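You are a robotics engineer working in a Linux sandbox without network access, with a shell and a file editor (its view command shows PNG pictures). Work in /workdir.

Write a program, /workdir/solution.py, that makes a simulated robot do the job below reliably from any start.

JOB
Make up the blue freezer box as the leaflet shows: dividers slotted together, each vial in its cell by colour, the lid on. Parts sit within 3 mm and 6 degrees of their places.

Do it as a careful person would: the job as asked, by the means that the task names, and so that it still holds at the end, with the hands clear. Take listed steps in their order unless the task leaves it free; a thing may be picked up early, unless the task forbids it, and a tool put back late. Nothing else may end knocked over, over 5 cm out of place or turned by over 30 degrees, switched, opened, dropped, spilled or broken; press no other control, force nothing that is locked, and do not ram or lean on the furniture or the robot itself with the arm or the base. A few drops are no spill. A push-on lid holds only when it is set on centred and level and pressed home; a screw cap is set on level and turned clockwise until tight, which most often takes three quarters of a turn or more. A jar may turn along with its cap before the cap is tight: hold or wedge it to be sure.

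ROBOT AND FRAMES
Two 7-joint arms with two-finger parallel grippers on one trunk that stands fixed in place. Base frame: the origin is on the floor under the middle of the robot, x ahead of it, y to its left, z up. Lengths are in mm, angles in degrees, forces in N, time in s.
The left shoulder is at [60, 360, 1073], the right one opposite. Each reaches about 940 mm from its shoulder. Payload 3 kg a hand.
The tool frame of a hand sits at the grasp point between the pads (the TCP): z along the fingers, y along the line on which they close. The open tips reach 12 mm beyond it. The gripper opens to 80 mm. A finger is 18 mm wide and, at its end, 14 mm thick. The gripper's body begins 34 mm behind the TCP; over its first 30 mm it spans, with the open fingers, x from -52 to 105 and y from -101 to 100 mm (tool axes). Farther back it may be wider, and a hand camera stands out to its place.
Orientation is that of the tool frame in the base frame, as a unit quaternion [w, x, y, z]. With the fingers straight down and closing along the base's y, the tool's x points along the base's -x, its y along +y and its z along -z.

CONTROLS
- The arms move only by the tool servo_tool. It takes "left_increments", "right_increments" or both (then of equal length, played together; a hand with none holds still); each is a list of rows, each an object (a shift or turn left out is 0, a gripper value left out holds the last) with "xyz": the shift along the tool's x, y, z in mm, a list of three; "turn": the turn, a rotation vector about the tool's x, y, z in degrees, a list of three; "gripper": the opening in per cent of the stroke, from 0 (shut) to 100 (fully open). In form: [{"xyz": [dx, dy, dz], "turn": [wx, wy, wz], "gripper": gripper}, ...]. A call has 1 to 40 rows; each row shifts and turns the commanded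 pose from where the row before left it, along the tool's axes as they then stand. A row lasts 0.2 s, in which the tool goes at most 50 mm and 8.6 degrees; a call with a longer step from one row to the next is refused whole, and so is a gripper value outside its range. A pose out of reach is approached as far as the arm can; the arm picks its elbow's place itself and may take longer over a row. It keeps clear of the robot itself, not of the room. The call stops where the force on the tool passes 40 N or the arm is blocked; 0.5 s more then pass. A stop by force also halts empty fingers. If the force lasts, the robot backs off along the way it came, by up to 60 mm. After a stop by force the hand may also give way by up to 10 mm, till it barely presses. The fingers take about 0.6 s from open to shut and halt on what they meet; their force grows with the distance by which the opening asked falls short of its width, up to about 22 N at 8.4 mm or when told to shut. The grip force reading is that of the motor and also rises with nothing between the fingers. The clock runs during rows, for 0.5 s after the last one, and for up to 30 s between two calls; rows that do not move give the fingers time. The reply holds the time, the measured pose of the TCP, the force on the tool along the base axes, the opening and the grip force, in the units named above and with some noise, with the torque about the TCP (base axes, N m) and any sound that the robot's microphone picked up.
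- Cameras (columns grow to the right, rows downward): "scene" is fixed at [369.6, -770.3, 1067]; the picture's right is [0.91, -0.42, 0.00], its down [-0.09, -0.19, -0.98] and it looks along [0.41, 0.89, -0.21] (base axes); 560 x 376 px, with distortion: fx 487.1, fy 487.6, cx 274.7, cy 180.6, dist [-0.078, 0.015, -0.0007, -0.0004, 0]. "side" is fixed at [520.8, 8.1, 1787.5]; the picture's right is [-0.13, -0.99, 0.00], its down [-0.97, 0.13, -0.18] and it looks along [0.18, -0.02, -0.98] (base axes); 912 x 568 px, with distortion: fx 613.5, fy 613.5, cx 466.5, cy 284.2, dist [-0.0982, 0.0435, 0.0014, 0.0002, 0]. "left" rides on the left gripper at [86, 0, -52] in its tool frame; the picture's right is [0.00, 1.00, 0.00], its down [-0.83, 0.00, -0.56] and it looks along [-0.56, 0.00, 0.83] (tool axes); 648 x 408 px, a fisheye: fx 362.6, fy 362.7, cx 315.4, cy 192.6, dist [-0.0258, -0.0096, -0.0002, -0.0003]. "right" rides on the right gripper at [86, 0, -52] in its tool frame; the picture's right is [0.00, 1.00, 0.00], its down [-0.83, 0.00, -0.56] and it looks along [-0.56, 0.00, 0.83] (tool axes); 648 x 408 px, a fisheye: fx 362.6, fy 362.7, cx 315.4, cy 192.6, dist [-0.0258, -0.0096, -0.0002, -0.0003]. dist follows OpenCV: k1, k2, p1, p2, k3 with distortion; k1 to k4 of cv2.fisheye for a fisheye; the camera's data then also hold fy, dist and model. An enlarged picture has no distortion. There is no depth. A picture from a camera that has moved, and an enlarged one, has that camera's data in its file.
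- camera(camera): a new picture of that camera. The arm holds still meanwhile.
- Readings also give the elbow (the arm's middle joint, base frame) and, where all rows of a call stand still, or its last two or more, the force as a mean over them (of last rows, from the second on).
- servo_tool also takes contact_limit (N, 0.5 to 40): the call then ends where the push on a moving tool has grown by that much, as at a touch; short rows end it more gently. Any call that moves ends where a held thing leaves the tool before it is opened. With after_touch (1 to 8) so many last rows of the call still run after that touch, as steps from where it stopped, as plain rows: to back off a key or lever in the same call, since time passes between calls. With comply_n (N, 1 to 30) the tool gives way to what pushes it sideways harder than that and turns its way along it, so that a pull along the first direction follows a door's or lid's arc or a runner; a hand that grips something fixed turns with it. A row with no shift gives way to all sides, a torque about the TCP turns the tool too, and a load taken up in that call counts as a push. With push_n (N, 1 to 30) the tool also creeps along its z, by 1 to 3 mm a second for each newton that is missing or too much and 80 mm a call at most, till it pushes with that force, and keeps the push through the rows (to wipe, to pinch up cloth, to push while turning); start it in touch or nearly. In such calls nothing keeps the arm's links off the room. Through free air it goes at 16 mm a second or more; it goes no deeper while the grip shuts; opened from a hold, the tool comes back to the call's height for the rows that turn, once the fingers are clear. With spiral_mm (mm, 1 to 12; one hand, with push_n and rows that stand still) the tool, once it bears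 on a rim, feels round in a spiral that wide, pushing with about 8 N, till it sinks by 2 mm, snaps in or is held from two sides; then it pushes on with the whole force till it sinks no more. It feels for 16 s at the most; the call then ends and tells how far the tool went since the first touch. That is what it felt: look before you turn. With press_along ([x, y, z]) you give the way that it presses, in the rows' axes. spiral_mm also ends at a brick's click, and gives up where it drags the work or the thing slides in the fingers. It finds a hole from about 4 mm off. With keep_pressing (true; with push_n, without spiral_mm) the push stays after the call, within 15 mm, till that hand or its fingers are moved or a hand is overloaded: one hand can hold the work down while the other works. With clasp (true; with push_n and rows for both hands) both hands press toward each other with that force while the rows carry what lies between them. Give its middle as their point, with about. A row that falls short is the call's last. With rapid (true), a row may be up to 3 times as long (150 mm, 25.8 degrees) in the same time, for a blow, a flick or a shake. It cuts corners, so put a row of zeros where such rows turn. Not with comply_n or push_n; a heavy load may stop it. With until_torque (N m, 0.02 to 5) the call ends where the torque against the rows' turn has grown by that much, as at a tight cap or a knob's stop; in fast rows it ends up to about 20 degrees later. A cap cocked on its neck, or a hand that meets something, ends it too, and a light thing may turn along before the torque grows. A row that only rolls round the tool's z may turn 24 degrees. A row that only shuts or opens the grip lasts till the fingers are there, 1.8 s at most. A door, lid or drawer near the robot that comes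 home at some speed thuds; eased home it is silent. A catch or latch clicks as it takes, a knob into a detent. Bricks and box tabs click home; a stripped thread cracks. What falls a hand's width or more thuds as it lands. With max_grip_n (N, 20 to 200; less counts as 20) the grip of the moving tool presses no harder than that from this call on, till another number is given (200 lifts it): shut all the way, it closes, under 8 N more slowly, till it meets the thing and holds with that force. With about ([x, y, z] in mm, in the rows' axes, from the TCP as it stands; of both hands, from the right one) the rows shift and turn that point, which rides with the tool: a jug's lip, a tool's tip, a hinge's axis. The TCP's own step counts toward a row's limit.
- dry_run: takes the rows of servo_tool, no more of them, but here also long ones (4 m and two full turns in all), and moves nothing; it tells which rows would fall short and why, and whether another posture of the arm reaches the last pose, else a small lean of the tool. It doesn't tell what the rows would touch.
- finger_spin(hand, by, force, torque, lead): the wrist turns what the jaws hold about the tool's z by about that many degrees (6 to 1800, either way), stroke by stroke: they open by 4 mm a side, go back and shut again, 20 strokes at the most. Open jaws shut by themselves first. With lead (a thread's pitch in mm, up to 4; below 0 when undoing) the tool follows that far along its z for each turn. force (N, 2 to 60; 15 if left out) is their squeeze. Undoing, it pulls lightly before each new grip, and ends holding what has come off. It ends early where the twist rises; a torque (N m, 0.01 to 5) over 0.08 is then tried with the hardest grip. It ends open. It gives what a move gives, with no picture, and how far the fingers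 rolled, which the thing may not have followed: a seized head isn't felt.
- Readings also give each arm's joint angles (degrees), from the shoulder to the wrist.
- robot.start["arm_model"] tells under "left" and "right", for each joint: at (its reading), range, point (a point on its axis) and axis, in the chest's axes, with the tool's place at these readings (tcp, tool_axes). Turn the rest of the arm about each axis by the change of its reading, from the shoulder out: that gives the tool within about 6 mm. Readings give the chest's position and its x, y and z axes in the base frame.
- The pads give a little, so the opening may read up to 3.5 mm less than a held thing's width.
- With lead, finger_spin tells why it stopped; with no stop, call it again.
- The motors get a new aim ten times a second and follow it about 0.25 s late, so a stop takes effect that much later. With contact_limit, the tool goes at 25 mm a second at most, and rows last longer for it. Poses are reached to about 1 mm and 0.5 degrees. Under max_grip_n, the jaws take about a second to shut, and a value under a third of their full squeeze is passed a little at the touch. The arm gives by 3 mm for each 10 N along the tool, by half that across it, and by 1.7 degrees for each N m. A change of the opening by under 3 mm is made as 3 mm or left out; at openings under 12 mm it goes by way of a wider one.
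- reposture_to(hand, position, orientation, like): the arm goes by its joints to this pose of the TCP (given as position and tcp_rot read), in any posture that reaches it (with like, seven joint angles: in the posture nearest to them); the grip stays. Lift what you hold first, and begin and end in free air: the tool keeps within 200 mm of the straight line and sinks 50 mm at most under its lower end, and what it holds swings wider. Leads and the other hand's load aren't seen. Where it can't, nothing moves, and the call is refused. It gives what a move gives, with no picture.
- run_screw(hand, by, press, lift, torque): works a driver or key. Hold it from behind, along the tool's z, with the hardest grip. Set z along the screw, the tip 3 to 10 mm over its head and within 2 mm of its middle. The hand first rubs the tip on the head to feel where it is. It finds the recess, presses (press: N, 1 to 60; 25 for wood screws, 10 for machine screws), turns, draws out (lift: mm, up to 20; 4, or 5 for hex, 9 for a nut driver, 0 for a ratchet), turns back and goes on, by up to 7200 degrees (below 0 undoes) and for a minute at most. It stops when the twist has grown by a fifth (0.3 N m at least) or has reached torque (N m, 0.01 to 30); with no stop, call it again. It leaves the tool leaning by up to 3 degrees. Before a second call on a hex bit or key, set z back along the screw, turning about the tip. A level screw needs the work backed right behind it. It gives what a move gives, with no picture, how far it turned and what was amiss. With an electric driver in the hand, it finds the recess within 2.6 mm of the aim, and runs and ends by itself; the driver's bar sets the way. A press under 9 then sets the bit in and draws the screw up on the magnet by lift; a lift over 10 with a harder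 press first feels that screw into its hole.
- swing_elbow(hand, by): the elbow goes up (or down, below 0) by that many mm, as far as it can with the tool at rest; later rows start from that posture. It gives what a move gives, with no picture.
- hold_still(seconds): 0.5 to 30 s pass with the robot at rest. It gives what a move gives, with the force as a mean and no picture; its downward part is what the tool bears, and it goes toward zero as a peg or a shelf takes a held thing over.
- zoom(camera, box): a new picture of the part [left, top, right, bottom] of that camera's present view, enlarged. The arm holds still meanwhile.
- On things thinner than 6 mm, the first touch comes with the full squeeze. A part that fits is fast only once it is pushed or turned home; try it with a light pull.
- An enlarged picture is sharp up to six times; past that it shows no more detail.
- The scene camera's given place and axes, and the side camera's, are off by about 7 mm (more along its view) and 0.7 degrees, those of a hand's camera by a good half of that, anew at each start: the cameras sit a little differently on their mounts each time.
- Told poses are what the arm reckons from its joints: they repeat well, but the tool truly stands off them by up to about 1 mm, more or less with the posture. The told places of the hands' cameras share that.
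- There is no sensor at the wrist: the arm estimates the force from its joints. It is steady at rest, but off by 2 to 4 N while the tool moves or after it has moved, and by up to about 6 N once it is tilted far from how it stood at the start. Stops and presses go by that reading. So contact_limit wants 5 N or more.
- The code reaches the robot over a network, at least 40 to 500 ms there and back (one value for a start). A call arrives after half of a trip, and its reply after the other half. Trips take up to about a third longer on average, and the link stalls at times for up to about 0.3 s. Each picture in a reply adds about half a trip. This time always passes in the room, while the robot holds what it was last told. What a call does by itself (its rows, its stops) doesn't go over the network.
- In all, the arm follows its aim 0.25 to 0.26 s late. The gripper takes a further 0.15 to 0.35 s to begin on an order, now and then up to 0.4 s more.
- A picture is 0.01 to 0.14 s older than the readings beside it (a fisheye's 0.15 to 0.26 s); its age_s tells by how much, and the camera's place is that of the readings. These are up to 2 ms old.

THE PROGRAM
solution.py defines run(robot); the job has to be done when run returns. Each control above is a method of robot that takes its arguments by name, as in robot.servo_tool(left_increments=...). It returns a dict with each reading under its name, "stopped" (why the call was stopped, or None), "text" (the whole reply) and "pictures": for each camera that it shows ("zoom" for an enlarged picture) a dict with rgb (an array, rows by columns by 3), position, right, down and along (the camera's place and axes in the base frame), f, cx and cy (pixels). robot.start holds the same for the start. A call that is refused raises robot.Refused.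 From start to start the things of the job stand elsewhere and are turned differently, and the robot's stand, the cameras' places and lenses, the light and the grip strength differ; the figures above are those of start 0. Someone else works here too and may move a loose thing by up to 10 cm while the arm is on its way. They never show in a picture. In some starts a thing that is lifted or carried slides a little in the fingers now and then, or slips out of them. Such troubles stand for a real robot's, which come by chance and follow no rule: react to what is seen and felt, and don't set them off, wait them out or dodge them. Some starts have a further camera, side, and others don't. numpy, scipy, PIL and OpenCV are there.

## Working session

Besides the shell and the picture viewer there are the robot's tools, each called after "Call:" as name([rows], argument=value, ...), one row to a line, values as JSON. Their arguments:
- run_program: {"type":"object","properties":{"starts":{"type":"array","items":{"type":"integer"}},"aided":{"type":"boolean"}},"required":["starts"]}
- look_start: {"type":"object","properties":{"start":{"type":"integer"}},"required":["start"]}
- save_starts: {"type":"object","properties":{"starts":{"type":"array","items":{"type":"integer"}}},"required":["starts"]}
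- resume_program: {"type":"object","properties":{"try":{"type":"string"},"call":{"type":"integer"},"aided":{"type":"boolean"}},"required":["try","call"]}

Start 0 reads:
time: 0.0
left_position: [479.5, 193.4, 1056.5]
left_tcp_rot: [0.001, 0.0, 1.0, 0.0]
left_wrist_force: [0.0, 0.0, 0.0]
left_torque: [0.0, 0.0, 0.0]
left_grip_width: 79.9
left_gripper_force: 0.1
left_joint angles: [13.1, -15.6, 8.2, 137.9, 2.6, 57.6, 19.6]
left_elbow: [51.1, 350.0, 1399.1]
right_position: [474.3, -236.6, 1054.7]
right_tcp_rot: [0.0, 0.0, 1.0, 0.0]
right_wrist_force: [0.0, 0.0, 0.0]
right_torque: [0.0, 0.0, 0.0]
right_grip_width: 79.9
right_gripper_force: 0.1
right_joint angles: [7.9, -19.1, 8.3, 141.4, 3.2, 57.5, 14.0]
right_elbow: [32.9, -351.9, 1398.1]
chest position: [-0.1, 0.1, 1073.0]
chest axes: [[1.0, 0.0004, 0.0], [-0.0004, 1.0, 0.0], [0.0, 0.0, 1.0]]
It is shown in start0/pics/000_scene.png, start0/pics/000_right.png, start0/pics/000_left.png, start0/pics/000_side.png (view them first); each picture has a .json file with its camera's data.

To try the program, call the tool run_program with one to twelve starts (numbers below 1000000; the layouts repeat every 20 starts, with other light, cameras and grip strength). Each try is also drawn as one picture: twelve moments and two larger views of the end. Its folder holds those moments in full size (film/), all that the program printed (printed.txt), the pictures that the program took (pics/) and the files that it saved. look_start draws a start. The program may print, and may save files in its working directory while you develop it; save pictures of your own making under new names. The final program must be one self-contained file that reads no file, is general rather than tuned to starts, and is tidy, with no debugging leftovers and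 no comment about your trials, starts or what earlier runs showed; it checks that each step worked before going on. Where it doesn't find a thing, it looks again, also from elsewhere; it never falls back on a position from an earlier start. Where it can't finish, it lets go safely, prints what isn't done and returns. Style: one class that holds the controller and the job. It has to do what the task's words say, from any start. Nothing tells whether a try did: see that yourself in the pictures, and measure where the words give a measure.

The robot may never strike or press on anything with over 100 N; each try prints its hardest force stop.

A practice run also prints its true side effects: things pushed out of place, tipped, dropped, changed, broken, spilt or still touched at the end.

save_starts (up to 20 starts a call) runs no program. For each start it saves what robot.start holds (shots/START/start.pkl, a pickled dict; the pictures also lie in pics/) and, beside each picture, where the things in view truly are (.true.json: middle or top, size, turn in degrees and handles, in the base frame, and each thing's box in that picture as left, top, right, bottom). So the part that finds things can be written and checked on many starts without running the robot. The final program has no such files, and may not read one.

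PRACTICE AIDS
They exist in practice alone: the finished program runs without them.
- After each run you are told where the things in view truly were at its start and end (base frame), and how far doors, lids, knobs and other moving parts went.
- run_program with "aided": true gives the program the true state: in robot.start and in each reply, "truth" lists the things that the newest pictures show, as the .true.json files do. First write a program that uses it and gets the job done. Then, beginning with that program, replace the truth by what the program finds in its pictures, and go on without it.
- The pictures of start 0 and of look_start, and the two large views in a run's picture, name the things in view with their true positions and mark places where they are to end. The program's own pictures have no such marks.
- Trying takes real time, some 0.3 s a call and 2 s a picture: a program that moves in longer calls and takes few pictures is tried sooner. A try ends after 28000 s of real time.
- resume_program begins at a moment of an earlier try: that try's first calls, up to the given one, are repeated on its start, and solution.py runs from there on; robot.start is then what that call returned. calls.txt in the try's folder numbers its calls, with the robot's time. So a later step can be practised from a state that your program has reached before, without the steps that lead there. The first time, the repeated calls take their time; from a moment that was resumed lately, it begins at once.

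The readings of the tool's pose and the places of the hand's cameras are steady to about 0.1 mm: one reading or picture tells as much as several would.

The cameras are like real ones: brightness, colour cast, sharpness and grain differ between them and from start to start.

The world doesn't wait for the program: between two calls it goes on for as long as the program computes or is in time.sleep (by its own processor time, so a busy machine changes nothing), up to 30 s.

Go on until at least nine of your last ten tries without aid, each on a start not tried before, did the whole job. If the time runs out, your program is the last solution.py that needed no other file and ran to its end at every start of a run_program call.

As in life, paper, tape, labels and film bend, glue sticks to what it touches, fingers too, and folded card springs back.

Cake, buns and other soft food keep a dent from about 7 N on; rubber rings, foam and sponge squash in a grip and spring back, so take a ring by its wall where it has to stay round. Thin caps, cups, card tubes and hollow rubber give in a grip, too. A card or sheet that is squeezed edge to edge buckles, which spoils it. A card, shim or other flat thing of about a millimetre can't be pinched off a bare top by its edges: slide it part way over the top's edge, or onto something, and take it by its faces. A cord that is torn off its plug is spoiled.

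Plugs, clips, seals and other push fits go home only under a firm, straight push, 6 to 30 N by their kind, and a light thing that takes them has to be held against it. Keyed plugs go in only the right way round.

```bash
cd /workdir; ls -laR . | head -50; cat start0/pics/*.json; nproc; free -g; python3 -V; pip list 2>/dev/null
```

```text
.:
total 16
drwxr-xr-x  4 agent agent 4096 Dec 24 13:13 .
drwxr-xr-x 22 root  root  4096 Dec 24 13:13 ..
drwxr-xr-x  2 agent agent 4096 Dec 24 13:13 pics
drwxr-xr-x  3 agent agent 4096 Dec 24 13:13 start0

./pics:
total 8
drwxr-xr-x 2 agent agent 4096 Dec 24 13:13 .
drwxr-xr-x 4 agent agent 4096 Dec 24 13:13 ..

./start0:
total 12
drwxr-xr-x 3 agent agent 4096 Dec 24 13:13 .
drwxr-xr-x 4 agent agent 4096 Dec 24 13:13 ..
drwxr-xr-x 2 agent agent 4096 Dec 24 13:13 pics

./start0/pics:
total 1868
drwxr-xr-x 2 agent agent   4096 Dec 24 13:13 .
drwxr-xr-x 3 agent agent   4096 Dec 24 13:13 ..
-rw-r--r-- 1 agent agent    273 Jan  1  1970 000_left.json
-rw-r--r-- 1 agent agent 423152 Jan  1  1970 000_left.png
-rw-r--r-- 1 agent agent    275 Jan  1  1970 000_right.json
-rw-r--r-- 1 agent agent 376370 Jan  1  1970 000_right.png
-rw-r--r-- 1 agent agent    274 Jan  1  1970 000_scene.json
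-rw-r--r-- 1 agent agent 324398 Jan  1  1970 000_scene.png
-rw-r--r-- 1 agent agent    272 Jan  1  1970 000_side.json
-rw-r--r-- 1 agent agent 755612 Jan  1  1970 000_side.png
{"position": [393.3, 193.2, 1108.6], "right": [0.0004, 1.0, -0.0009], "down": [0.8263, 0.0002, 0.5632], "along": [0.5632, -0.0009, -0.8263], "f": 362.6, "cx": 315.4, "cy": 192.6, "fy": 362.7, "dist": [-0.0258, -0.0096, -0.0002, -0.0003], "model": "fisheye", "age_s": 0.211}{"position": [387.0, -237.0, 1107.5], "right": [-0.0002, 1.0, -0.0005], "down": [0.8266, 0.0005, 0.5628], "along": [0.5628, -0.0003, -0.8266], "f": 362.6, "cx": 315.4, "cy": 192.6, "fy": 362.7, "dist": [-0.0258, -0.0096, -0.0002, -0.0003], "model": "fisheye", "age_s": 0.196}{"position": [369.6, -770.3, 1067.0], "right": [0.9067, -0.4218, 0.0], "down": [-0.0875, -0.1881, -0.9782], "along": [0.4126, 0.887, -0.2074], "f": 487.1, "cx": 274.7, "cy": 180.6, "fy": 487.6, "dist": [-0.078, 0.015, -0.0007, -0.0004, 0], "model": "radial", "age_s": 0.132}{"position": [520.8, 8.1, 1787.5], "right": [-0.1286, -0.9917, 0.0], "down": [-0.975, 0.1265, -0.1824], "along": [0.1809, -0.0235, -0.9832], "f": 613.5, "cx": 466.5, "cy": 284.2, "fy": 613.5, "dist": [-0.0982, 0.0435, 0.0014, 0.0002, 0], "model": "radial", "age_s": 0.111}2
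               total        used        free      shared  buff/cache   available
Mem:               3           0           3           0           0           3
Swap:              0           0           0
Python 3.13.15
```

View /workdir/start0/pics/000_scene.png

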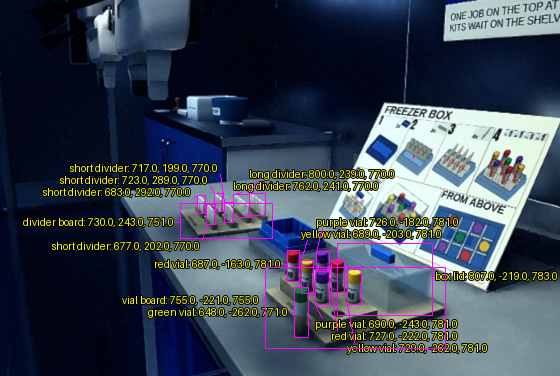

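View /workdir/start0/pics/000_side.png

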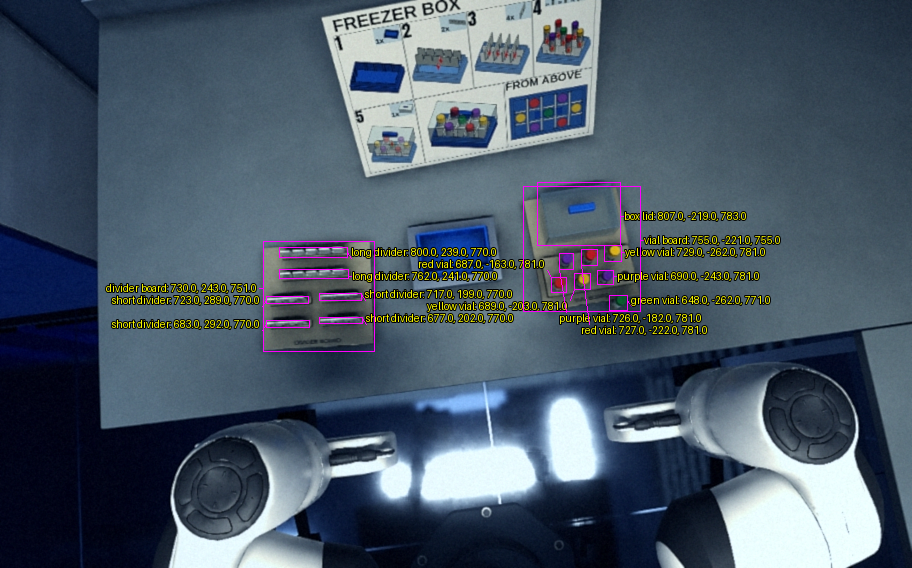

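View /workdir/start0/pics/000_left.png

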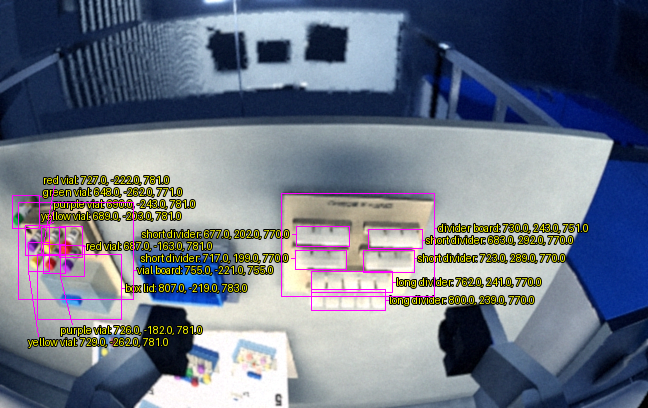

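View /workdir/start0/pics/000_right.png

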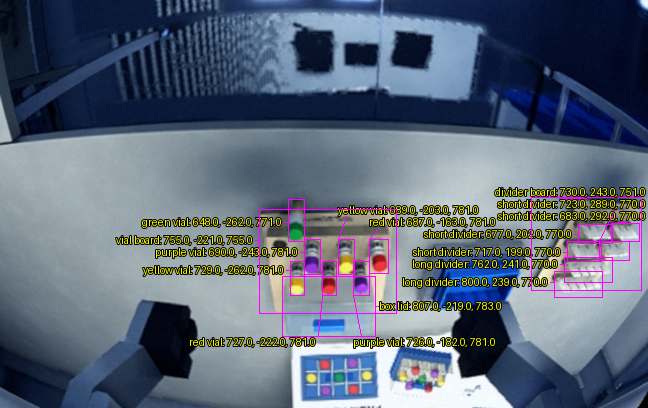

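Call:
save_starts(starts=[0,1,2,3,4,5,6,7,8,9,10,11,12,13,14,15,16,17,18,19])

```text
shots/0: start.pkl, pics/000_scene.true.json, pics/000_right.true.json, pics/000_left.true.json, pics/000_side.true.json
shots/1: start.pkl, pics/000_scene.true.json, pics/000_right.true.json, pics/000_left.true.json, pics/000_side.true.json
shots/2: start.pkl, pics/000_scene.true.json, pics/000_right.true.json, pics/000_left.true.json, pics/000_side.true.json
shots/3: start.pkl, pics/000_scene.true.json, pics/000_right.true.json, pics/000_left.true.json, pics/000_side.true.json
shots/4: start.pkl, pics/000_scene.true.json, pics/000_right.true.json, pics/000_left.true.json, pics/000_side.true.json
shots/5: start.pkl, pics/000_scene.true.json, pics/000_right.true.json, pics/000_left.true.json, pics/000_side.true.json
shots/6: start.pkl, pics/000_scene.true.json, pics/000_right.true.json, pics/000_left.true.json, pics/000_side.true.json
shots/7: start.pkl, pics/000_scene.true.json, pics/000_right.true.json, pics/000_left.true.json, pics/000_side.true.json
shots/8: start.pkl, pics/000_scene.true.json, pics/000_right.true.json, pics/000_left.true.json, pics/000_side.true.json
shots/9: start.pkl, pics/000_scene.true.json, pics/000_right.true.json, pics/000_left.true.json, pics/000_side.true.json
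shots/10: start.pkl, pics/000_scene.true.json, pics/000_right.true.json, pics/000_left.true.json, pics/000_side.true.json
shots/11: start.pkl, pics/000_scene.true.json, pics/000_right.true.json, pics/000_left.true.json, pics/000_side.true.json
shots/12: start.pkl, pics/000_scene.true.json, pics/000_right.true.json, pics/000_left.true.json, pics/000_side.true.json
shots/13: start.pkl, pics/000_scene.true.json, pics/000_right.true.json, pics/000_left.true.json, pics/000_side.true.json
shots/14: start.pkl, pics/000_scene.true.json, pics/000_right.true.json, pics/000_left.true.json, pics/000_side.true.json
shots/15: start.pkl, pics/000_scene.true.json, pics/000_right.true.json, pics/000_left.true.json, pics/000_side.true.json
shots/16: start.pkl, pics/000_scene.true.json, pics/000_right.true.json, pics/000_left.true.json, pics/000_side.true.json
shots/17: start.pkl, pics/000_scene.true.json, pics/000_right.true.json, pics/000_left.true.json, pics/000_side.true.json
shots/18: start.pkl, pics/000_scene.true.json, pics/000_right.true.json, pics/000_left.true.json, pics/000_side.true.json
shots/19: start.pkl, pics/000_scene.true.json, pics/000_right.true.json, pics/000_left.true.json, pics/000_side.true.json
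```

```bash
cd /workdir; ls shots/0 shots/0/pics; cat shots/0/pics/000_side.true.json; echo; python3 -c "
import pickle
d=pickle.load(open('shots/0/start.pkl','rb'))
for k,v in d.items():
    if k=='pictures':
        for c,p in v.items():
            print(c,{a:(b.shape if a=='rgb' else b) for a,b in p.items()})
    else: print(k,':',v)
"; python3 -c "
import numpy,scipy,cv2,PIL;print(numpy.__version__,scipy.__version__,cv2.__version__,PIL.__version__)
import importlib.metadata as m
print([d.metadata['Name'] for d in m.distributions()])"
```

```text
shots/0:
pics
start.pkl

shots/0/pics:
000_left.json
000_left.png
000_left.true.json
000_right.json
000_right.png
000_right.true.json
000_scene.json
000_scene.png
000_scene.true.json
000_side.json
000_side.png
000_side.true.json
{"time_s": 0.0, "things": [{"name": "long divider", "centre": [762.0, 241.0, 770.0], "size": [109.0, 2.0, 40.0], "yaw": -94.0, "tilt": 0, "foot_top_z": [750.0, 790.0], "box": [279, 269, 348, 278]}, {"name": "long divider", "centre": [800.0, 239.0, 770.0], "size": [109.0, 2.0, 40.0], "yaw": -94.0, "tilt": 0, "foot_top_z": [750.0, 790.0], "box": [279, 247, 347, 257]}, {"name": "short divider", "centre": [683.0, 292.0, 770.0], "size": [64.0, 2.0, 40.0], "yaw": -94.0, "tilt": 0, "foot_top_z": [750.0, 790.0], "box": [266, 320, 309, 327]}, {"name": "short divider", "centre": [677.0, 202.0, 770.0], "size": [64.0, 2.0, 40.0], "yaw": -94.0, "tilt": 0, "foot_top_z": [750.0, 790.0], "box": [319, 317, 362, 323]}, {"name": "short divider", "centre": [723.0, 289.0, 770.0], "size": [64.0, 2.0, 40.0], "yaw": -94.0, "tilt": 0, "foot_top_z": [750.0, 790.0], "box": [266, 296, 308, 303]}, {"name": "short divider", "centre": [717.0, 199.0, 770.0], "size": [64.0, 2.0, 40.0], "yaw": -94.0, "tilt": 0, "foot_top_z": [750.0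, 790.0], "box": [319, 293, 361, 300]}, {"name": "red vial", "centre": [687.0, -163.0, 781.0], "size": [17.0, 17.0, 62.0], "yaw": -88.0, "tilt": 0, "foot_top_z": [750.0, 812.0], "box": [551, 277, 566, 292]}, {"name": "yellow vial", "centre": [689.0, -203.0, 781.0], "size": [17.0, 17.0, 62.0], "yaw": -88.0, "tilt": 0, "foot_top_z": [750.0, 812.0], "box": [574, 273, 590, 289]}, {"name": "purple vial", "centre": [690.0, -243.0, 781.0], "size": [17.0, 17.0, 62.0], "yaw": -88.0, "tilt": 0, "foot_top_z": [750.0, 812.0], "box": [597, 270, 613, 284]}, {"name": "green vial", "centre": [648.0, -262.0, 771.0], "size": [17.0, 17.0, 62.0], "yaw": 117.0, "tilt": 0, "foot_top_z": [740.0, 802.0], "box": [609, 295, 627, 310]}, {"name": "purple vial", "centre": [726.0, -182.0, 781.0], "size": [17.0, 17.0, 62.0], "yaw": -88.0, "tilt": 0, "foot_top_z": [750.0, 812.0], "box": [559, 253, 573, 269]}, {"name": "red vial", "centre": [727.0, -222.0, 781.0], "size": [17.0, 17.0, 62.0], "yaw": -88.0, "tilt": 0, "foot_top_z": [750.0, 812.0], "box": [581, 249, 597, 265]}, {"name": "yellow vial", "centre": [729.0, -262.0, 781.0], "size": [17.0, 17.0, 62.0], "yaw": -88.0, "tilt": 0, "foot_top_z": [750.0, 812.0], "box": [604, 245, 621, 261]}, {"name": "box lid", "centre": [807.0, -219.0, 783.0], "size": [123.0, 78.0, 66.0], "yaw": -88.0, "tilt": 0, "foot_top_z": [750.0, 816.0], "box": [537, 182, 620, 245]}, {"name": "divider board", "centre": [730.0, 243.0, 751.0], "size": [190.0, 180.0, 22.0], "yaw": -94.0, "tilt": 0, "foot_top_z": [740.0, 762.0], "box": [263, 241, 374, 351]}, {"name": "vial board", "centre": [755.0, -221.0, 755.0], "size": [170.0, 200.0, 30.0], "yaw": -88.0, "tilt": 0, "foot_top_z": [740.0, 770.0], "box": [523, 186, 640, 311]}]}
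stopped : None
text : time: 0.0
left_position: [479.5, 193.4, 1056.5]
left_tcp_rot: [0.001, 0.0, 1.0, 0.0]
left_wrist_force: [0.0, 0.0, 0.0]
left_torque: [0.0, 0.0, 0.0]
left_grip_width: 79.9
left_gripper_force: 0.1
left_joint angles: [13.1, -15.6, 8.2, 137.9, 2.6, 57.6, 19.6]
left_elbow: [51.1, 350.0, 1399.1]
right_position: [474.3, -236.6, 1054.7]
right_tcp_rot: [0.0, 0.0, 1.0, 0.0]
right_wrist_force: [0.0, 0.0, 0.0]
right_torque: [0.0, 0.0, 0.0]
right_grip_width: 79.9
right_gripper_force: 0.1
right_joint angles: [7.9, -19.1, 8.3, 141.4, 3.2, 57.5, 14.0]
right_elbow: [32.9, -351.9, 1398.1]
chest position: [-0.1, 0.1, 1073.0]
chest axes: [[1.0, 0.0004, 0.0], [-0.0004, 1.0, 0.0], [0.0, 0.0, 1.0]]
time : 0.0
left_position : [479.5, 193.4, 1056.5]
left_tcp_rot : [0.001, 0.0, 1.0, 0.0]
left_wrist_force : [0.0, 0.0, 0.0]
left_torque : [0.0, 0.0, 0.0]
left_grip_width : 79.9
left_gripper_force : 0.1
left_joint angles : [13.1, -15.6, 8.2, 137.9, 2.6, 57.6, 19.6]
left_elbow : [51.1, 350.0, 1399.1]
right_position : [474.3, -236.6, 1054.7]
right_tcp_rot : [0.0, 0.0, 1.0, 0.0]
right_wrist_force : [0.0, 0.0, 0.0]
right_torque : [0.0, 0.0, 0.0]
right_grip_width : 79.9
right_gripper_force : 0.1
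right_joint angles : [7.9, -19.1, 8.3, 141.4, 3.2, 57.5, 14.0]
right_elbow : [32.9, -351.9, 1398.1]
chest position : [-0.1, 0.1, 1073.0]
chest axes : [[1.0, 0.0004, 0.0], [-0.0004, 1.0, 0.0], [0.0, 0.0, 1.0]]
scene {'position': array([ 369.6, -770.3, 1067. ]), 'right': array([ 0.9067, -0.4218,  0.    ]), 'down': array([-0.0875, -0.1881, -0.9782]), 'along': array([ 0.4126,  0.887 , -0.2074]), 'f': 487.1, 'cx': 274.7, 'cy': 180.6, 'fy': 487.6, 'dist': array([-0.078 ,  0.015 , -0.0007, -0.0004,  0.    ]), 'model': 'radial', 'age_s': 0.132, 'rgb': (376, 560, 3)}
right {'position': array([ 387. , -237. , 1107.5]), 'right': array([-2.e-04,  1.e+00, -5.e-04]), 'down': array([8.266e-01, 5.000e-04, 5.628e-01]), 'along': array([ 5.628e-01, -3.000e-04, -8.266e-01]), 'f': 362.6, 'cx': 315.4, 'cy': 192.6, 'fy': 362.7, 'dist': array([-0.0258, -0.0096, -0.0002, -0.0003]), 'model': 'fisheye', 'age_s': 0.196, 'rgb': (408, 648, 3)}
left {'position': array([ 393.3,  193.2, 1108.6]), 'right': array([ 4.e-04,  1.e+00, -9.e-04]), 'down': array([8.263e-01, 2.000e-04, 5.632e-01]), 'along': array([ 0.5632, -0.0009, -0.8263]), 'f': 362.6, 'cx': 315.4, 'cy': 192.6, 'fy': 362.7, 'dist': array([-0.0258, -0.0096, -0.0002, -0.0003]), 'model': 'fisheye', 'age_s': 0.211, 'rgb': (408, 648, 3)}
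side {'position': array([ 520.8,    8.1, 1787.5]), 'right': array([-0.1286, -0.9917,  0.    ]), 'down': array([-0.975 ,  0.1265, -0.1824]), 'along': array([ 0.1809, -0.0235, -0.9832]), 'f': 613.5, 'cx': 466.5, 'cy': 284.2, 'fy': 613.5, 'dist': array([-0.0982,  0.0435,  0.0014,  0.0002,  0.    ]), 'model': 'radial', 'age_s': 0.111, 'rgb': (568, 912, 3)}
arm_model : {'left': {'at': [13.13, -15.64, 8.18, 137.89, 2.59, 57.57, 19.6], 'range': [[-164.0, 164.0], [-99.0, 99.0], [-164.0, 164.0], [6.0, 174.0], [-164.0, 164.0], [-33.0, 179.0], [-209.0, 119.0]], 'point': [[60.0, 360.0, 0.0], [60.0, 360.0, 0.0], [-23.0, 379.4, 304.3], [50.9, 350.1, 326.3], [396.7, 222.8, 190.3], [396.7, 222.8, 190.3], [479.7, 193.2, 83.4]], 'axis': [[0.0, 0.0, -1.0], [0.2272, 0.9738, 0.0], [0.2625, -0.0613, -0.963], [0.3584, 0.9328, 0.0384], [-0.7955, 0.2836, 0.5354], [0.3359, 0.9419, 0.0002], [-0.001, 0.0002, 1.0]], 'slides': [False, False, False, False, False, False, False], 'tcp': [479.8, 193.2, -16.6], 'tool_axes': [[-1.0, 0.0005, -0.001], [0.0005, 1.0, -0.0002], [0.001, -0.0002, -1.0]]}, 'right': {'at': [7.89, -19.07, 8.27, 141.42, 3.19, 57.5, 13.99], 'range': [[-164.0, 164.0], [-99.0, 99.0], [-164.0, 164.0], [6.0, 174.0], [-164.0, 164.0], [-33.0, 179.0], [-209.0, 119.0]], 'point': [[60.0, -360.0, 0.0], [60.0, -360.0, 0.0], [-42.3, -374.2, 298.7], [32.5, -351.8, 325.3], [388.6, -258.3, 188.5], [388.6, -258.3, 188.5], [474.0, -237.0, 81.6]], 'axis': [[0.0, 0.0, 1.0], [-0.1373, 0.9905, 0.0], [-0.3236, -0.0449, 0.9451], [-0.2705, 0.9616, -0.047], [0.8184, 0.204, -0.5372], [-0.2419, 0.9703, 0.0], [0.0002, 0.0001, -1.0]], 'slides': [False, False, False, False, False, False, False], 'tcp': [474.1, -237.0, -18.4], 'tool_axes': [[-1.0, 0.0, -0.0002], [0.0, 1.0, 0.0001], [0.0002, 0.0001, -1.0]]}}
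2.3.5 1.16.1 4.12.0 12.3.0
['opencv-python-headless', 'PyOpenGL', 'scipy', 'pillow', 'fsspec', 'numpy', 'absl-py', 'glfw', 'mujoco', 'etils', 'typing_extensions', 'importlib_resources', 'zipp']
```

```bash
cd /workdir; mkdir -p dev; cat > dev/summ.py <<'E'
import json,glob,pickle,os
for s in range(20):
    d=pickle.load(open(f'shots/{s}/start.pkl','rb'))
    print('==',s,list(d['pictures']),d['left_position'],d['right_position'],d['chest position'])
    T={}
    for f in glob.glob(f'shots/{s}/pics/*.true.json'):
        for t in json.load(open(f))['things']:
            T[(t['name'],tuple(t['centre']))]=t
    for k in sorted(T):
        t=T[k]; print('   ',t['name'],t['centre'],t['size'],t['yaw'],t['tilt'],t['foot_top_z'],{a:b for a,b in t.items() if a not in('name','centre','size','yaw','tilt','foot_top_z','box')})
E
python3 dev/summ.py | head -150
```

```text
== 0 ['scene', 'right', 'left', 'side'] [479.5, 193.4, 1056.5] [474.3, -236.6, 1054.7] [-0.1, 0.1, 1073.0]
    box lid [807.0, -219.0, 783.0] [123.0, 78.0, 66.0] -88.0 0 [750.0, 816.0] {}
    divider board [730.0, 243.0, 751.0] [190.0, 180.0, 22.0] -94.0 0 [740.0, 762.0] {}
    green vial [648.0, -262.0, 771.0] [17.0, 17.0, 62.0] 117.0 0 [740.0, 802.0] {}
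    long divider [762.0, 241.0, 770.0] [109.0, 2.0, 40.0] -94.0 0 [750.0, 790.0] {}
    long divider [800.0, 239.0, 770.0] [109.0, 2.0, 40.0] -94.0 0 [750.0, 790.0] {}
    purple vial [690.0, -243.0, 781.0] [17.0, 17.0, 62.0] -88.0 0 [750.0, 812.0] {}
    purple vial [726.0, -182.0, 781.0] [17.0, 17.0, 62.0] -88.0 0 [750.0, 812.0] {}
    red vial [687.0, -163.0, 781.0] [17.0, 17.0, 62.0] -88.0 0 [750.0, 812.0] {}
    red vial [727.0, -222.0, 781.0] [17.0, 17.0, 62.0] -88.0 0 [750.0, 812.0] {}
    short divider [677.0, 202.0, 770.0] [64.0, 2.0, 40.0] -94.0 0 [750.0, 790.0] {}
    short divider [683.0, 292.0, 770.0] [64.0, 2.0, 40.0] -94.0 0 [750.0, 790.0] {}
    short divider [717.0, 199.0, 770.0] [64.0, 2.0, 40.0] -94.0 0 [750.0, 790.0] {}
    short divider [723.0, 289.0, 770.0] [64.0, 2.0, 40.0] -94.0 0 [750.0, 790.0] {}
    vial board [755.0, -221.0, 755.0] [170.0, 200.0, 30.0] -88.0 0 [740.0, 770.0] {}
    yellow vial [689.0, -203.0, 781.0] [17.0, 17.0, 62.0] -88.0 0 [750.0, 812.0] {}
    yellow vial [729.0, -262.0, 781.0] [17.0, 17.0, 62.0] -88.0 0 [750.0, 812.0] {}
== 1 ['scene', 'right', 'left', 'side'] [565.5, 218.7, 1012.7] [596.5, -196.4, 1007.5] [0.1, 0.1, 1073.1]
    box lid [658.0, -158.0, 783.0] [123.0, 78.0, 66.0] -95.0 0 [750.0, 816.0] {}
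    divider board [584.0, 285.0, 751.0] [190.0, 180.0, 22.0] -85.0 0 [740.0, 762.0] {}
    green vial [535.0, -207.0, 781.0] [17.0, 17.0, 62.0] -95.0 0 [750.0, 812.0] {}
    long divider [616.0, 288.0, 770.0] [109.0, 2.0, 40.0] -85.0 0 [750.0, 790.0] {}
    long divider [654.0, 291.0, 770.0] [109.0, 2.0, 40.0] -85.0 0 [750.0, 790.0] {}
    purple vial [539.0, -167.0, 781.0] [17.0, 17.0, 62.0] -95.0 0 [750.0, 812.0] {}
    purple vial [582.0, -111.0, 781.0] [17.0, 17.0, 62.0] -95.0 0 [750.0, 812.0] {}
    red vial [546.0, -88.0, 781.0] [17.0, 17.0, 62.0] -95.0 0 [750.0, 812.0] {}
    red vial [579.0, -151.0, 781.0] [17.0, 17.0, 62.0] -95.0 0 [750.0, 812.0] {}
    short divider [530.0, 325.0, 770.0] [64.0, 2.0, 40.0] -85.0 0 [750.0, 790.0] {}
    short divider [538.0, 236.0, 770.0] [64.0, 2.0, 40.0] -85.0 0 [750.0, 790.0] {}
    short divider [570.0, 329.0, 770.0] [64.0, 2.0, 40.0] -85.0 0 [750.0, 790.0] {}
    short divider [578.0, 239.0, 770.0] [64.0, 2.0, 40.0] -85.0 0 [750.0, 790.0] {}
    vial board [607.0, -154.0, 755.0] [170.0, 200.0, 30.0] -95.0 0 [740.0, 770.0] {}
    yellow vial [494.0, -188.0, 771.0] [17.0, 17.0, 62.0] 150.0 0 [740.0, 802.0] {}
    yellow vial [543.0, -128.0, 781.0] [17.0, 17.0, 62.0] -95.0 0 [750.0, 812.0] {}
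== 2 ['scene', 'right', 'left', 'side'] [587.8, 289.7, 1008.3] [612.3, -206.7, 1044.0] [0.1, -0.0, 1073.1]
    box lid [763.0, -147.0, 783.0] [123.0, 78.0, 66.0] -21.0 0 [750.0, 816.0] {}
    divider board [672.0, 319.0, 751.0] [190.0, 180.0, 22.0] -66.0 0 [740.0, 762.0] {}
    green vial [597.0, -259.0, 748.0] [17.0, 17.0, 62.0] -3.0 89 [738.0, 759.0] {}
    long divider [701.0, 332.0, 770.0] [109.0, 2.0, 40.0] -66.0 0 [750.0, 790.0] {}
    long divider [736.0, 347.0, 770.0] [109.0, 2.0, 40.0] -66.0 0 [750.0, 790.0] {}
    purple vial [632.0, -150.0, 781.0] [17.0, 17.0, 62.0] -90.0 0 [750.0, 812.0] {}
    purple vial [670.0, -90.0, 781.0] [17.0, 17.0, 62.0] -90.0 0 [750.0, 812.0] {}
    red vial [632.0, -70.0, 781.0] [17.0, 17.0, 62.0] -90.0 0 [750.0, 812.0] {}
    red vial [670.0, -130.0, 781.0] [17.0, 17.0, 62.0] -90.0 0 [750.0, 812.0] {}
    short divider [608.0, 340.0, 770.0] [64.0, 2.0, 40.0] -66.0 0 [750.0, 790.0] {}
    short divider [645.0, 258.0, 770.0] [64.0, 2.0, 40.0] -66.0 0 [750.0, 790.0] {}
    short divider [645.0, 356.0, 770.0] [64.0, 2.0, 40.0] -66.0 0 [750.0, 790.0] {}
    short divider [681.0, 274.0, 770.0] [64.0, 2.0, 40.0] -66.0 0 [750.0, 790.0] {}
    vial board [698.0, -130.0, 755.0] [170.0, 200.0, 30.0] -90.0 0 [740.0, 770.0] {}
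    yellow vial [632.0, -110.0, 781.0] [17.0, 17.0, 62.0] -90.0 0 [750.0, 812.0] {}
    yellow vial [670.0, -170.0, 781.0] [17.0, 17.0, 62.0] -90.0 0 [750.0, 812.0] {}
== 3 ['scene', 'right', 'left', 'side'] [640.1, 115.9, 1046.3] [477.4, -240.5, 1067.8] [-0.1, 0.0, 1073.1]
    box lid [850.0, -280.0, 783.0] [123.0, 78.0, 66.0] -90.0 0 [750.0, 816.0] {}
    divider board [784.0, 195.0, 751.0] [190.0, 180.0, 22.0] -74.0 0 [740.0, 762.0] {}
    freezer box [818.0, -50.0, 775.0] [122.0, 77.0, 34.0] -90.0 0 [758.0, 792.0] {}
    green vial [689.0, -350.0, 771.0] [17.0, 17.0, 62.0] 121.0 0 [740.0, 802.0] {}
    long divider [815.0, 204.0, 770.0] [109.0, 2.0, 40.0] -74.0 0 [750.0, 790.0] {}
    long divider [852.0, 214.0, 770.0] [109.0, 2.0, 40.0] -74.0 0 [750.0, 790.0] {}
    purple vial [730.0, -180.0, 771.0] [17.0, 17.0, 62.0] -129.0 0 [740.0, 802.0] {}
    purple vial [732.0, -300.0, 781.0] [17.0, 17.0, 62.0] -90.0 0 [750.0, 812.0] {}
    red vial [732.0, -220.0, 781.0] [17.0, 17.0, 62.0] -90.0 0 [750.0, 812.0] {}
    red vial [770.0, -280.0, 781.0] [17.0, 17.0, 62.0] -90.0 0 [750.0, 812.0] {}
    short divider [724.0, 225.0, 770.0] [64.0, 2.0, 40.0] -74.0 0 [750.0, 790.0] {}
    short divider [748.0, 138.0, 770.0] [64.0, 2.0, 40.0] -74.0 0 [750.0, 790.0] {}
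    short divider [762.0, 236.0, 770.0] [64.0, 2.0, 40.0] -74.0 0 [750.0, 790.0] {}
    short divider [787.0, 149.0, 770.0] [64.0, 2.0, 40.0] -74.0 0 [750.0, 790.0] {}
    yellow vial [732.0, -260.0, 781.0] [17.0, 17.0, 62.0] -90.0 0 [750.0, 812.0] {}
    yellow vial [752.0, -374.0, 771.0] [17.0, 17.0, 62.0] 96.0 0 [740.0, 802.0] {}
== 4 ['scene', 'right', 'left', 'side'] [572.6, 297.5, 1004.2] [556.2, -158.8, 1106.0] [-0.1, 0.3, 1073.1]
    box lid [685.0, -114.0, 783.0] [123.0, 78.0, 66.0] -90.0 0 [750.0, 816.0] {}
    divider board [649.0, 345.0, 751.0] [190.0, 180.0, 22.0] -76.0 0 [740.0, 762.0] {}
    freezer box [668.0, 100.0, 775.0] [122.0, 77.0, 34.0] -90.0 0 [758.0, 792.0] {}
    green vial [517.0, -186.0, 748.0] [17.0, 17.0, 62.0] 89.0 89 [736.0, 761.0] {}
    long divider [680.0, 352.0, 770.0] [109.0, 2.0, 40.0] -76.0 0 [750.0, 790.0] {}
    long divider [717.0, 362.0, 770.0] [109.0, 2.0, 40.0] -76.0 0 [750.0, 790.0] {}
    purple vial [582.0, -150.0, 781.0] [17.0, 17.0, 62.0] -90.0 0 [750.0, 812.0] {}
    purple vial [620.0, -90.0, 781.0] [17.0, 17.0, 62.0] -90.0 0 [750.0, 812.0] {}
    red vial [607.0, -28.0, 771.0] [17.0, 17.0, 62.0] 126.0 0 [740.0, 802.0] {}
    red vial [620.0, -130.0, 781.0] [17.0, 17.0, 62.0] -90.0 0 [750.0, 812.0] {}
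    short divider [590.0, 376.0, 770.0] [64.0, 2.0, 40.0] -76.0 0 [750.0, 790.0] {}
    short divider [612.0, 289.0, 770.0] [64.0, 2.0, 40.0] -76.0 0 [750.0, 790.0] {}
    short divider [629.0, 386.0, 770.0] [64.0, 2.0, 40.0] -76.0 0 [750.0, 790.0] {}
    short divider [651.0, 298.0, 770.0] [64.0, 2.0, 40.0] -76.0 0 [750.0, 790.0] {}
    yellow vial [582.0, -110.0, 781.0] [17.0, 17.0, 62.0] -90.0 0 [750.0, 812.0] {}
    yellow vial [620.0, -170.0, 781.0] [17.0, 17.0, 62.0] -90.0 0 [750.0, 812.0] {}
== 5 ['scene', 'right', 'left', 'side'] [465.7, 264.9, 1067.7] [596.1, -240.8, 1067.2] [-0.1, 0.1, 1073.0]
    box lid [700.0, -121.0, 783.0] [123.0, 78.0, 66.0] -87.0 0 [750.0, 816.0] {}
    divider board [649.0, 340.0, 751.0] [190.0, 180.0, 22.0] -82.0 0 [740.0, 762.0] {}
    green vial [586.0, -187.0, 781.0] [17.0, 17.0, 62.0] -87.0 0 [750.0, 812.0] {}
    long divider [681.0, 345.0, 770.0] [109.0, 2.0, 40.0] -82.0 0 [750.0, 790.0] {}
    long divider [718.0, 350.0, 770.0] [109.0, 2.0, 40.0] -82.0 0 [750.0, 790.0] {}
    purple vial [584.0, -148.0, 781.0] [17.0, 17.0, 62.0] -87.0 0 [750.0, 812.0] {}
    purple vial [618.0, -85.0, 781.0] [17.0, 17.0, 62.0] -87.0 0 [750.0, 812.0] {}
    red vial [596.0, -8.0, 748.0] [17.0, 17.0, 62.0] 3.0 89 [736.0, 761.0] {}
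    red vial [620.0, -125.0, 781.0] [17.0, 17.0, 62.0] -87.0 0 [750.0, 812.0] {}
    short divider [593.0, 378.0, 770.0] [64.0, 2.0, 40.0] -82.0 0 [750.0, 790.0] {}
    short divider [605.0, 289.0, 770.0] [64.0, 2.0, 40.0] -82.0 0 [750.0, 790.0] {}
    short divider [633.0, 383.0, 770.0] [64.0, 2.0, 40.0] -82.0 0 [750.0, 790.0] {}
    short divider [645.0, 294.0, 770.0] [64.0, 2.0, 40.0] -82.0 0 [750.0, 790.0] {}
    vial board [648.0, -124.0, 755.0] [170.0, 200.0, 30.0] -87.0 0 [740.0, 770.0] {}
    yellow vial [538.0, -216.0, 771.0] [17.0, 17.0, 62.0] 107.0 0 [740.0, 802.0] {}
    yellow vial [581.0, -108.0, 781.0] [17.0, 17.0, 62.0] -87.0 0 [750.0, 812.0] {}
== 6 ['scene', 'right', 'left', 'side'] [617.8, 201.8, 1095.4] [576.3, -223.2, 1054.5] [0.1, 0.2, 1073.1]
    box lid [715.0, -234.0, 783.0] [123.0, 78.0, 66.0] -93.0 0 [750.0, 816.0] {}
    divider board [629.0, 236.0, 751.0] [190.0, 180.0, 22.0] -82.0 0 [740.0, 762.0] {}
    green vial [594.0, -288.0, 781.0] [17.0, 17.0, 62.0] -93.0 0 [750.0, 812.0] {}
    long divider [661.0, 241.0, 770.0] [109.0, 2.0, 40.0] -82.0 0 [750.0, 790.0] {}
    long divider [699.0, 246.0, 770.0] [109.0, 2.0, 40.0] -82.0 0 [750.0, 790.0] {}
    purple vial [596.0, -248.0, 781.0] [17.0, 17.0, 62.0] -93.0 0 [750.0, 812.0] {}
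    purple vial [637.0, -190.0, 781.0] [17.0, 17.0, 62.0] -93.0 0 [750.0, 812.0] {}
    red vial [635.0, -230.0, 781.0] [17.0, 17.0, 62.0] -93.0 0 [750.0, 812.0] {}
    red vial [643.0, -119.0, 753.0] [17.0, 17.0, 62.0] 31.0 99 [737.0, 770.0] {}
    short divider [573.0, 274.0, 770.0] [64.0, 2.0, 40.0] -82.0 0 [750.0, 790.0] {}
    short divider [586.0, 185.0, 770.0] [64.0, 2.0, 40.0] -82.0 0 [750.0, 790.0] {}
    short divider [613.0, 279.0, 770.0] [64.0, 2.0, 40.0] -82.0 0 [750.0, 790.0] {}
    short divider [626.0, 190.0, 770.0] [64.0, 2.0, 40.0] -82.0 0 [750.0, 790.0] {}
    vial board [663.0, -232.0, 755.0] [170.0, 200.0, 30.0] -93.0 0 [740.0, 770.0] {}
    yellow vial [524.0, -251.0, 748.0] [17.0, 17.0, 62.0] 90.0 89 [736.0, 761.0] {}
    yellow vial [598.0, -208.0, 781.0] [17.0, 17.0, 62.0] -93.0 0 [750.0, 812.0] {}
== 7 ['scene', 'right', 'left', 'side'] [623.7, 132.0, 1032.7] [492.2, -297.3, 1013.4] [0.0, -0.0, 1073.0]
    box lid [799.0, -288.0, 783.0] [123.0, 78.0, 66.0] -98.0 0 [750.0, 816.0] {}
    divider board [743.0, 183.0, 751.0] [190.0, 180.0, 22.0] -80.0 0 [740.0, 762.0] {}
    freezer box [768.0, -50.0, 775.0] [122.0, 77.0, 34.0] -90.0 0 [758.0, 792.0] {}
    green vial [674.0, -332.0, 781.0] [17.0, 17.0, 62.0] -98.0 0 [750.0, 812.0] {}
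    long divider [774.0, 189.0, 770.0] [109.0, 2.0, 40.0] -80.0 0 [750.0, 790.0] {}
    long divider [812.0, 195.0, 770.0] [109.0, 2.0, 40.0] -80.0 0 [750.0, 790.0] {}
    purple vial [679.0, -292.0, 781.0] [17.0, 17.0, 62.0] -98.0 0 [750.0, 812.0] {}
    purple vial [725.0, -238.0, 781.0] [17.0, 17.0, 62.0] -98.0 0 [750.0, 812.0] {}
    red vial [690.0, -213.0, 781.0] [17.0, 17.0, 62.0] -98.0 0 [750.0, 812.0] {}
    red vial [720.0, -278.0, 781.0] [17.0, 17.0, 62.0] -98.0 0 [750.0, 812.0] {}
    short divider [686.0, 219.0, 770.0] [64.0, 2.0, 40.0] -80.0 0 [750.0, 790.0] {}
    short divider [701.0, 131.0, 770.0] [64.0, 2.0, 40.0] -80.0 0 [750.0, 790.0] {}
    short divider [725.0, 226.0, 770.0] [64.0, 2.0, 40.0] -80.0 0 [750.0, 790.0] {}
    short divider [740.0, 137.0, 770.0] [64.0, 2.0, 40.0] -80.0 0 [750.0, 790.0] {}
    yellow vial [685.0, -253.0, 781.0] [17.0, 17.0, 62.0] -98.0 0 [750.0, 812.0] {}
    yellow vial [714.0, -317.0, 781.0] [17.0, 17.0, 62.0] -98.0 0 [750.0, 812.0] {}
== 8 ['scene', 'right', 'left', 'side'] [521.5, 88.5, 1024.9] [455.4, -328.6, 1103.3] [0.1, -0.2, 1072.9]
    box lid [800.0, -280.0, 783.0] [123.0, 78.0, 66.0] -90.0 0 [750.0, 816.0] {}
    divider board [719.0, 190.0, 751.0] [190.0, 180.0, 22.0] -72.0 0 [740.0, 762.0] {}
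    freezer box [768.0, -50.0, 775.0] [122.0, 77.0, 34.0] -90.0 0 [758.0, 792.0] {}
    green vial [682.0, -340.0, 781.0] [17.0, 17.0, 62.0] -90.0 0 [750.0, 812.0] {}
    long divider [750.0, 200.0, 770.0] [109.0, 2.0, 40.0] -72.0 0 [750.0, 790.0] {}
    long divider [786.0, 212.0, 770.0] [109.0, 2.0, 40.0] -72.0 0 [750.0, 790.0] {}
    purple vial [681.0, -180.0, 771.0] [17.0, 17.0, 62.0] -127.0 0 [740.0, 802.0] {}
    purple vial [682.0, -300.0, 781.0] [17.0, 17.0, 62.0] -90.0 0 [750.0, 812.0] {}
    red vial [682.0, -220.0, 781.0] [17.0, 17.0, 62.0] -90.0 0 [750.0, 812.0] {}
    red vial [720.0, -280.0, 781.0] [17.0, 17.0, 62.0] -90.0 0 [750.0, 812.0] {}
    short divider [658.0, 218.0, 770.0] [64.0, 2.0, 40.0] -72.0 0 [750.0, 790.0] {}
    short divider [685.0, 132.0, 770.0] [64.0, 2.0, 40.0] -72.0 0 [750.0, 790.0] {}
    short divider [696.0, 230.0, 770.0] [64.0, 2.0, 40.0] -72.0 0 [750.0, 790.0] {}Traceback (most recent call last):
  File "/workdir/dev/summ.py", line 10, in <module>
    t=T[k]; print('   ',t['name'],t['centre'],t['size'],t['yaw'],t['tilt'],t['foot_top_z'],{a:b for a,b in t.items() if a not in('name','centre','size','yaw','tilt','foot_top_z','box')})
            ~~~~~^^^^^^^^^^^^^^^^^^^^^^^^^^^^^^^^^^^^^^^^^^^^^^^^^^^^^^^^^^^^^^^^^^^^^^^^^^^^^^^^^^^^^^^^^^^^^^^^^^^^^^^^^^^^^^^^^^^^^^^^^^^^^^^^^^^^^^^^^^^^^^^^^^^^^^^^^^^^^^^^^^^^^^^^^
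BrokenPipeError: [Errno 32] Broken pipe
```

```bash
cd /workdir; cat > dev/mont.py <<'E'
import sys,cv2,numpy as np
def mont(files,cols,out,w=None):
    ims=[cv2.imread(f) if isinstance(f,str) else f for f in files]
    ims=[i for i in ims if i is not None]
    if w: ims=[cv2.resize(i,(w,int(i.shape[0]*w/i.shape[1])),interpolation=cv2.INTER_AREA if w<i.shape[1] else cv2.INTER_CUBIC) for i in ims]
    H=max(i.shape[0] for i in ims);W=max(i.shape[1] for i in ims)
    rows=(len(ims)+cols-1)//cols
    M=np.zeros((rows*H,cols*W,3),np.uint8)
    for k,i in enumerate(ims): M[k//cols*H:k//cols*H+i.shape[0],k%cols*W:k%cols*W+i.shape[1]]=i
    cv2.imwrite(out,M)
if __name__=='__main__':
    mont(sys.argv[4:],int(sys.argv[2]),sys.argv[1],int(sys.argv[3]) or None)
E
python3 dev/mont.py dev/m1.png 4 500 $(for s in $(seq 0 19); do echo shots/$s/pics/000_scene.png; done)
python3 dev/mont.py dev/m2.png 4 500 $(for s in $(seq 0 19); do echo shots/$s/pics/000_right.png; done)
python3 dev/mont.py dev/m3.png 3 660 $(for s in $(seq 0 19); do ls shots/$s/pics/000_side.png; done)
```

```text
(no output)
```

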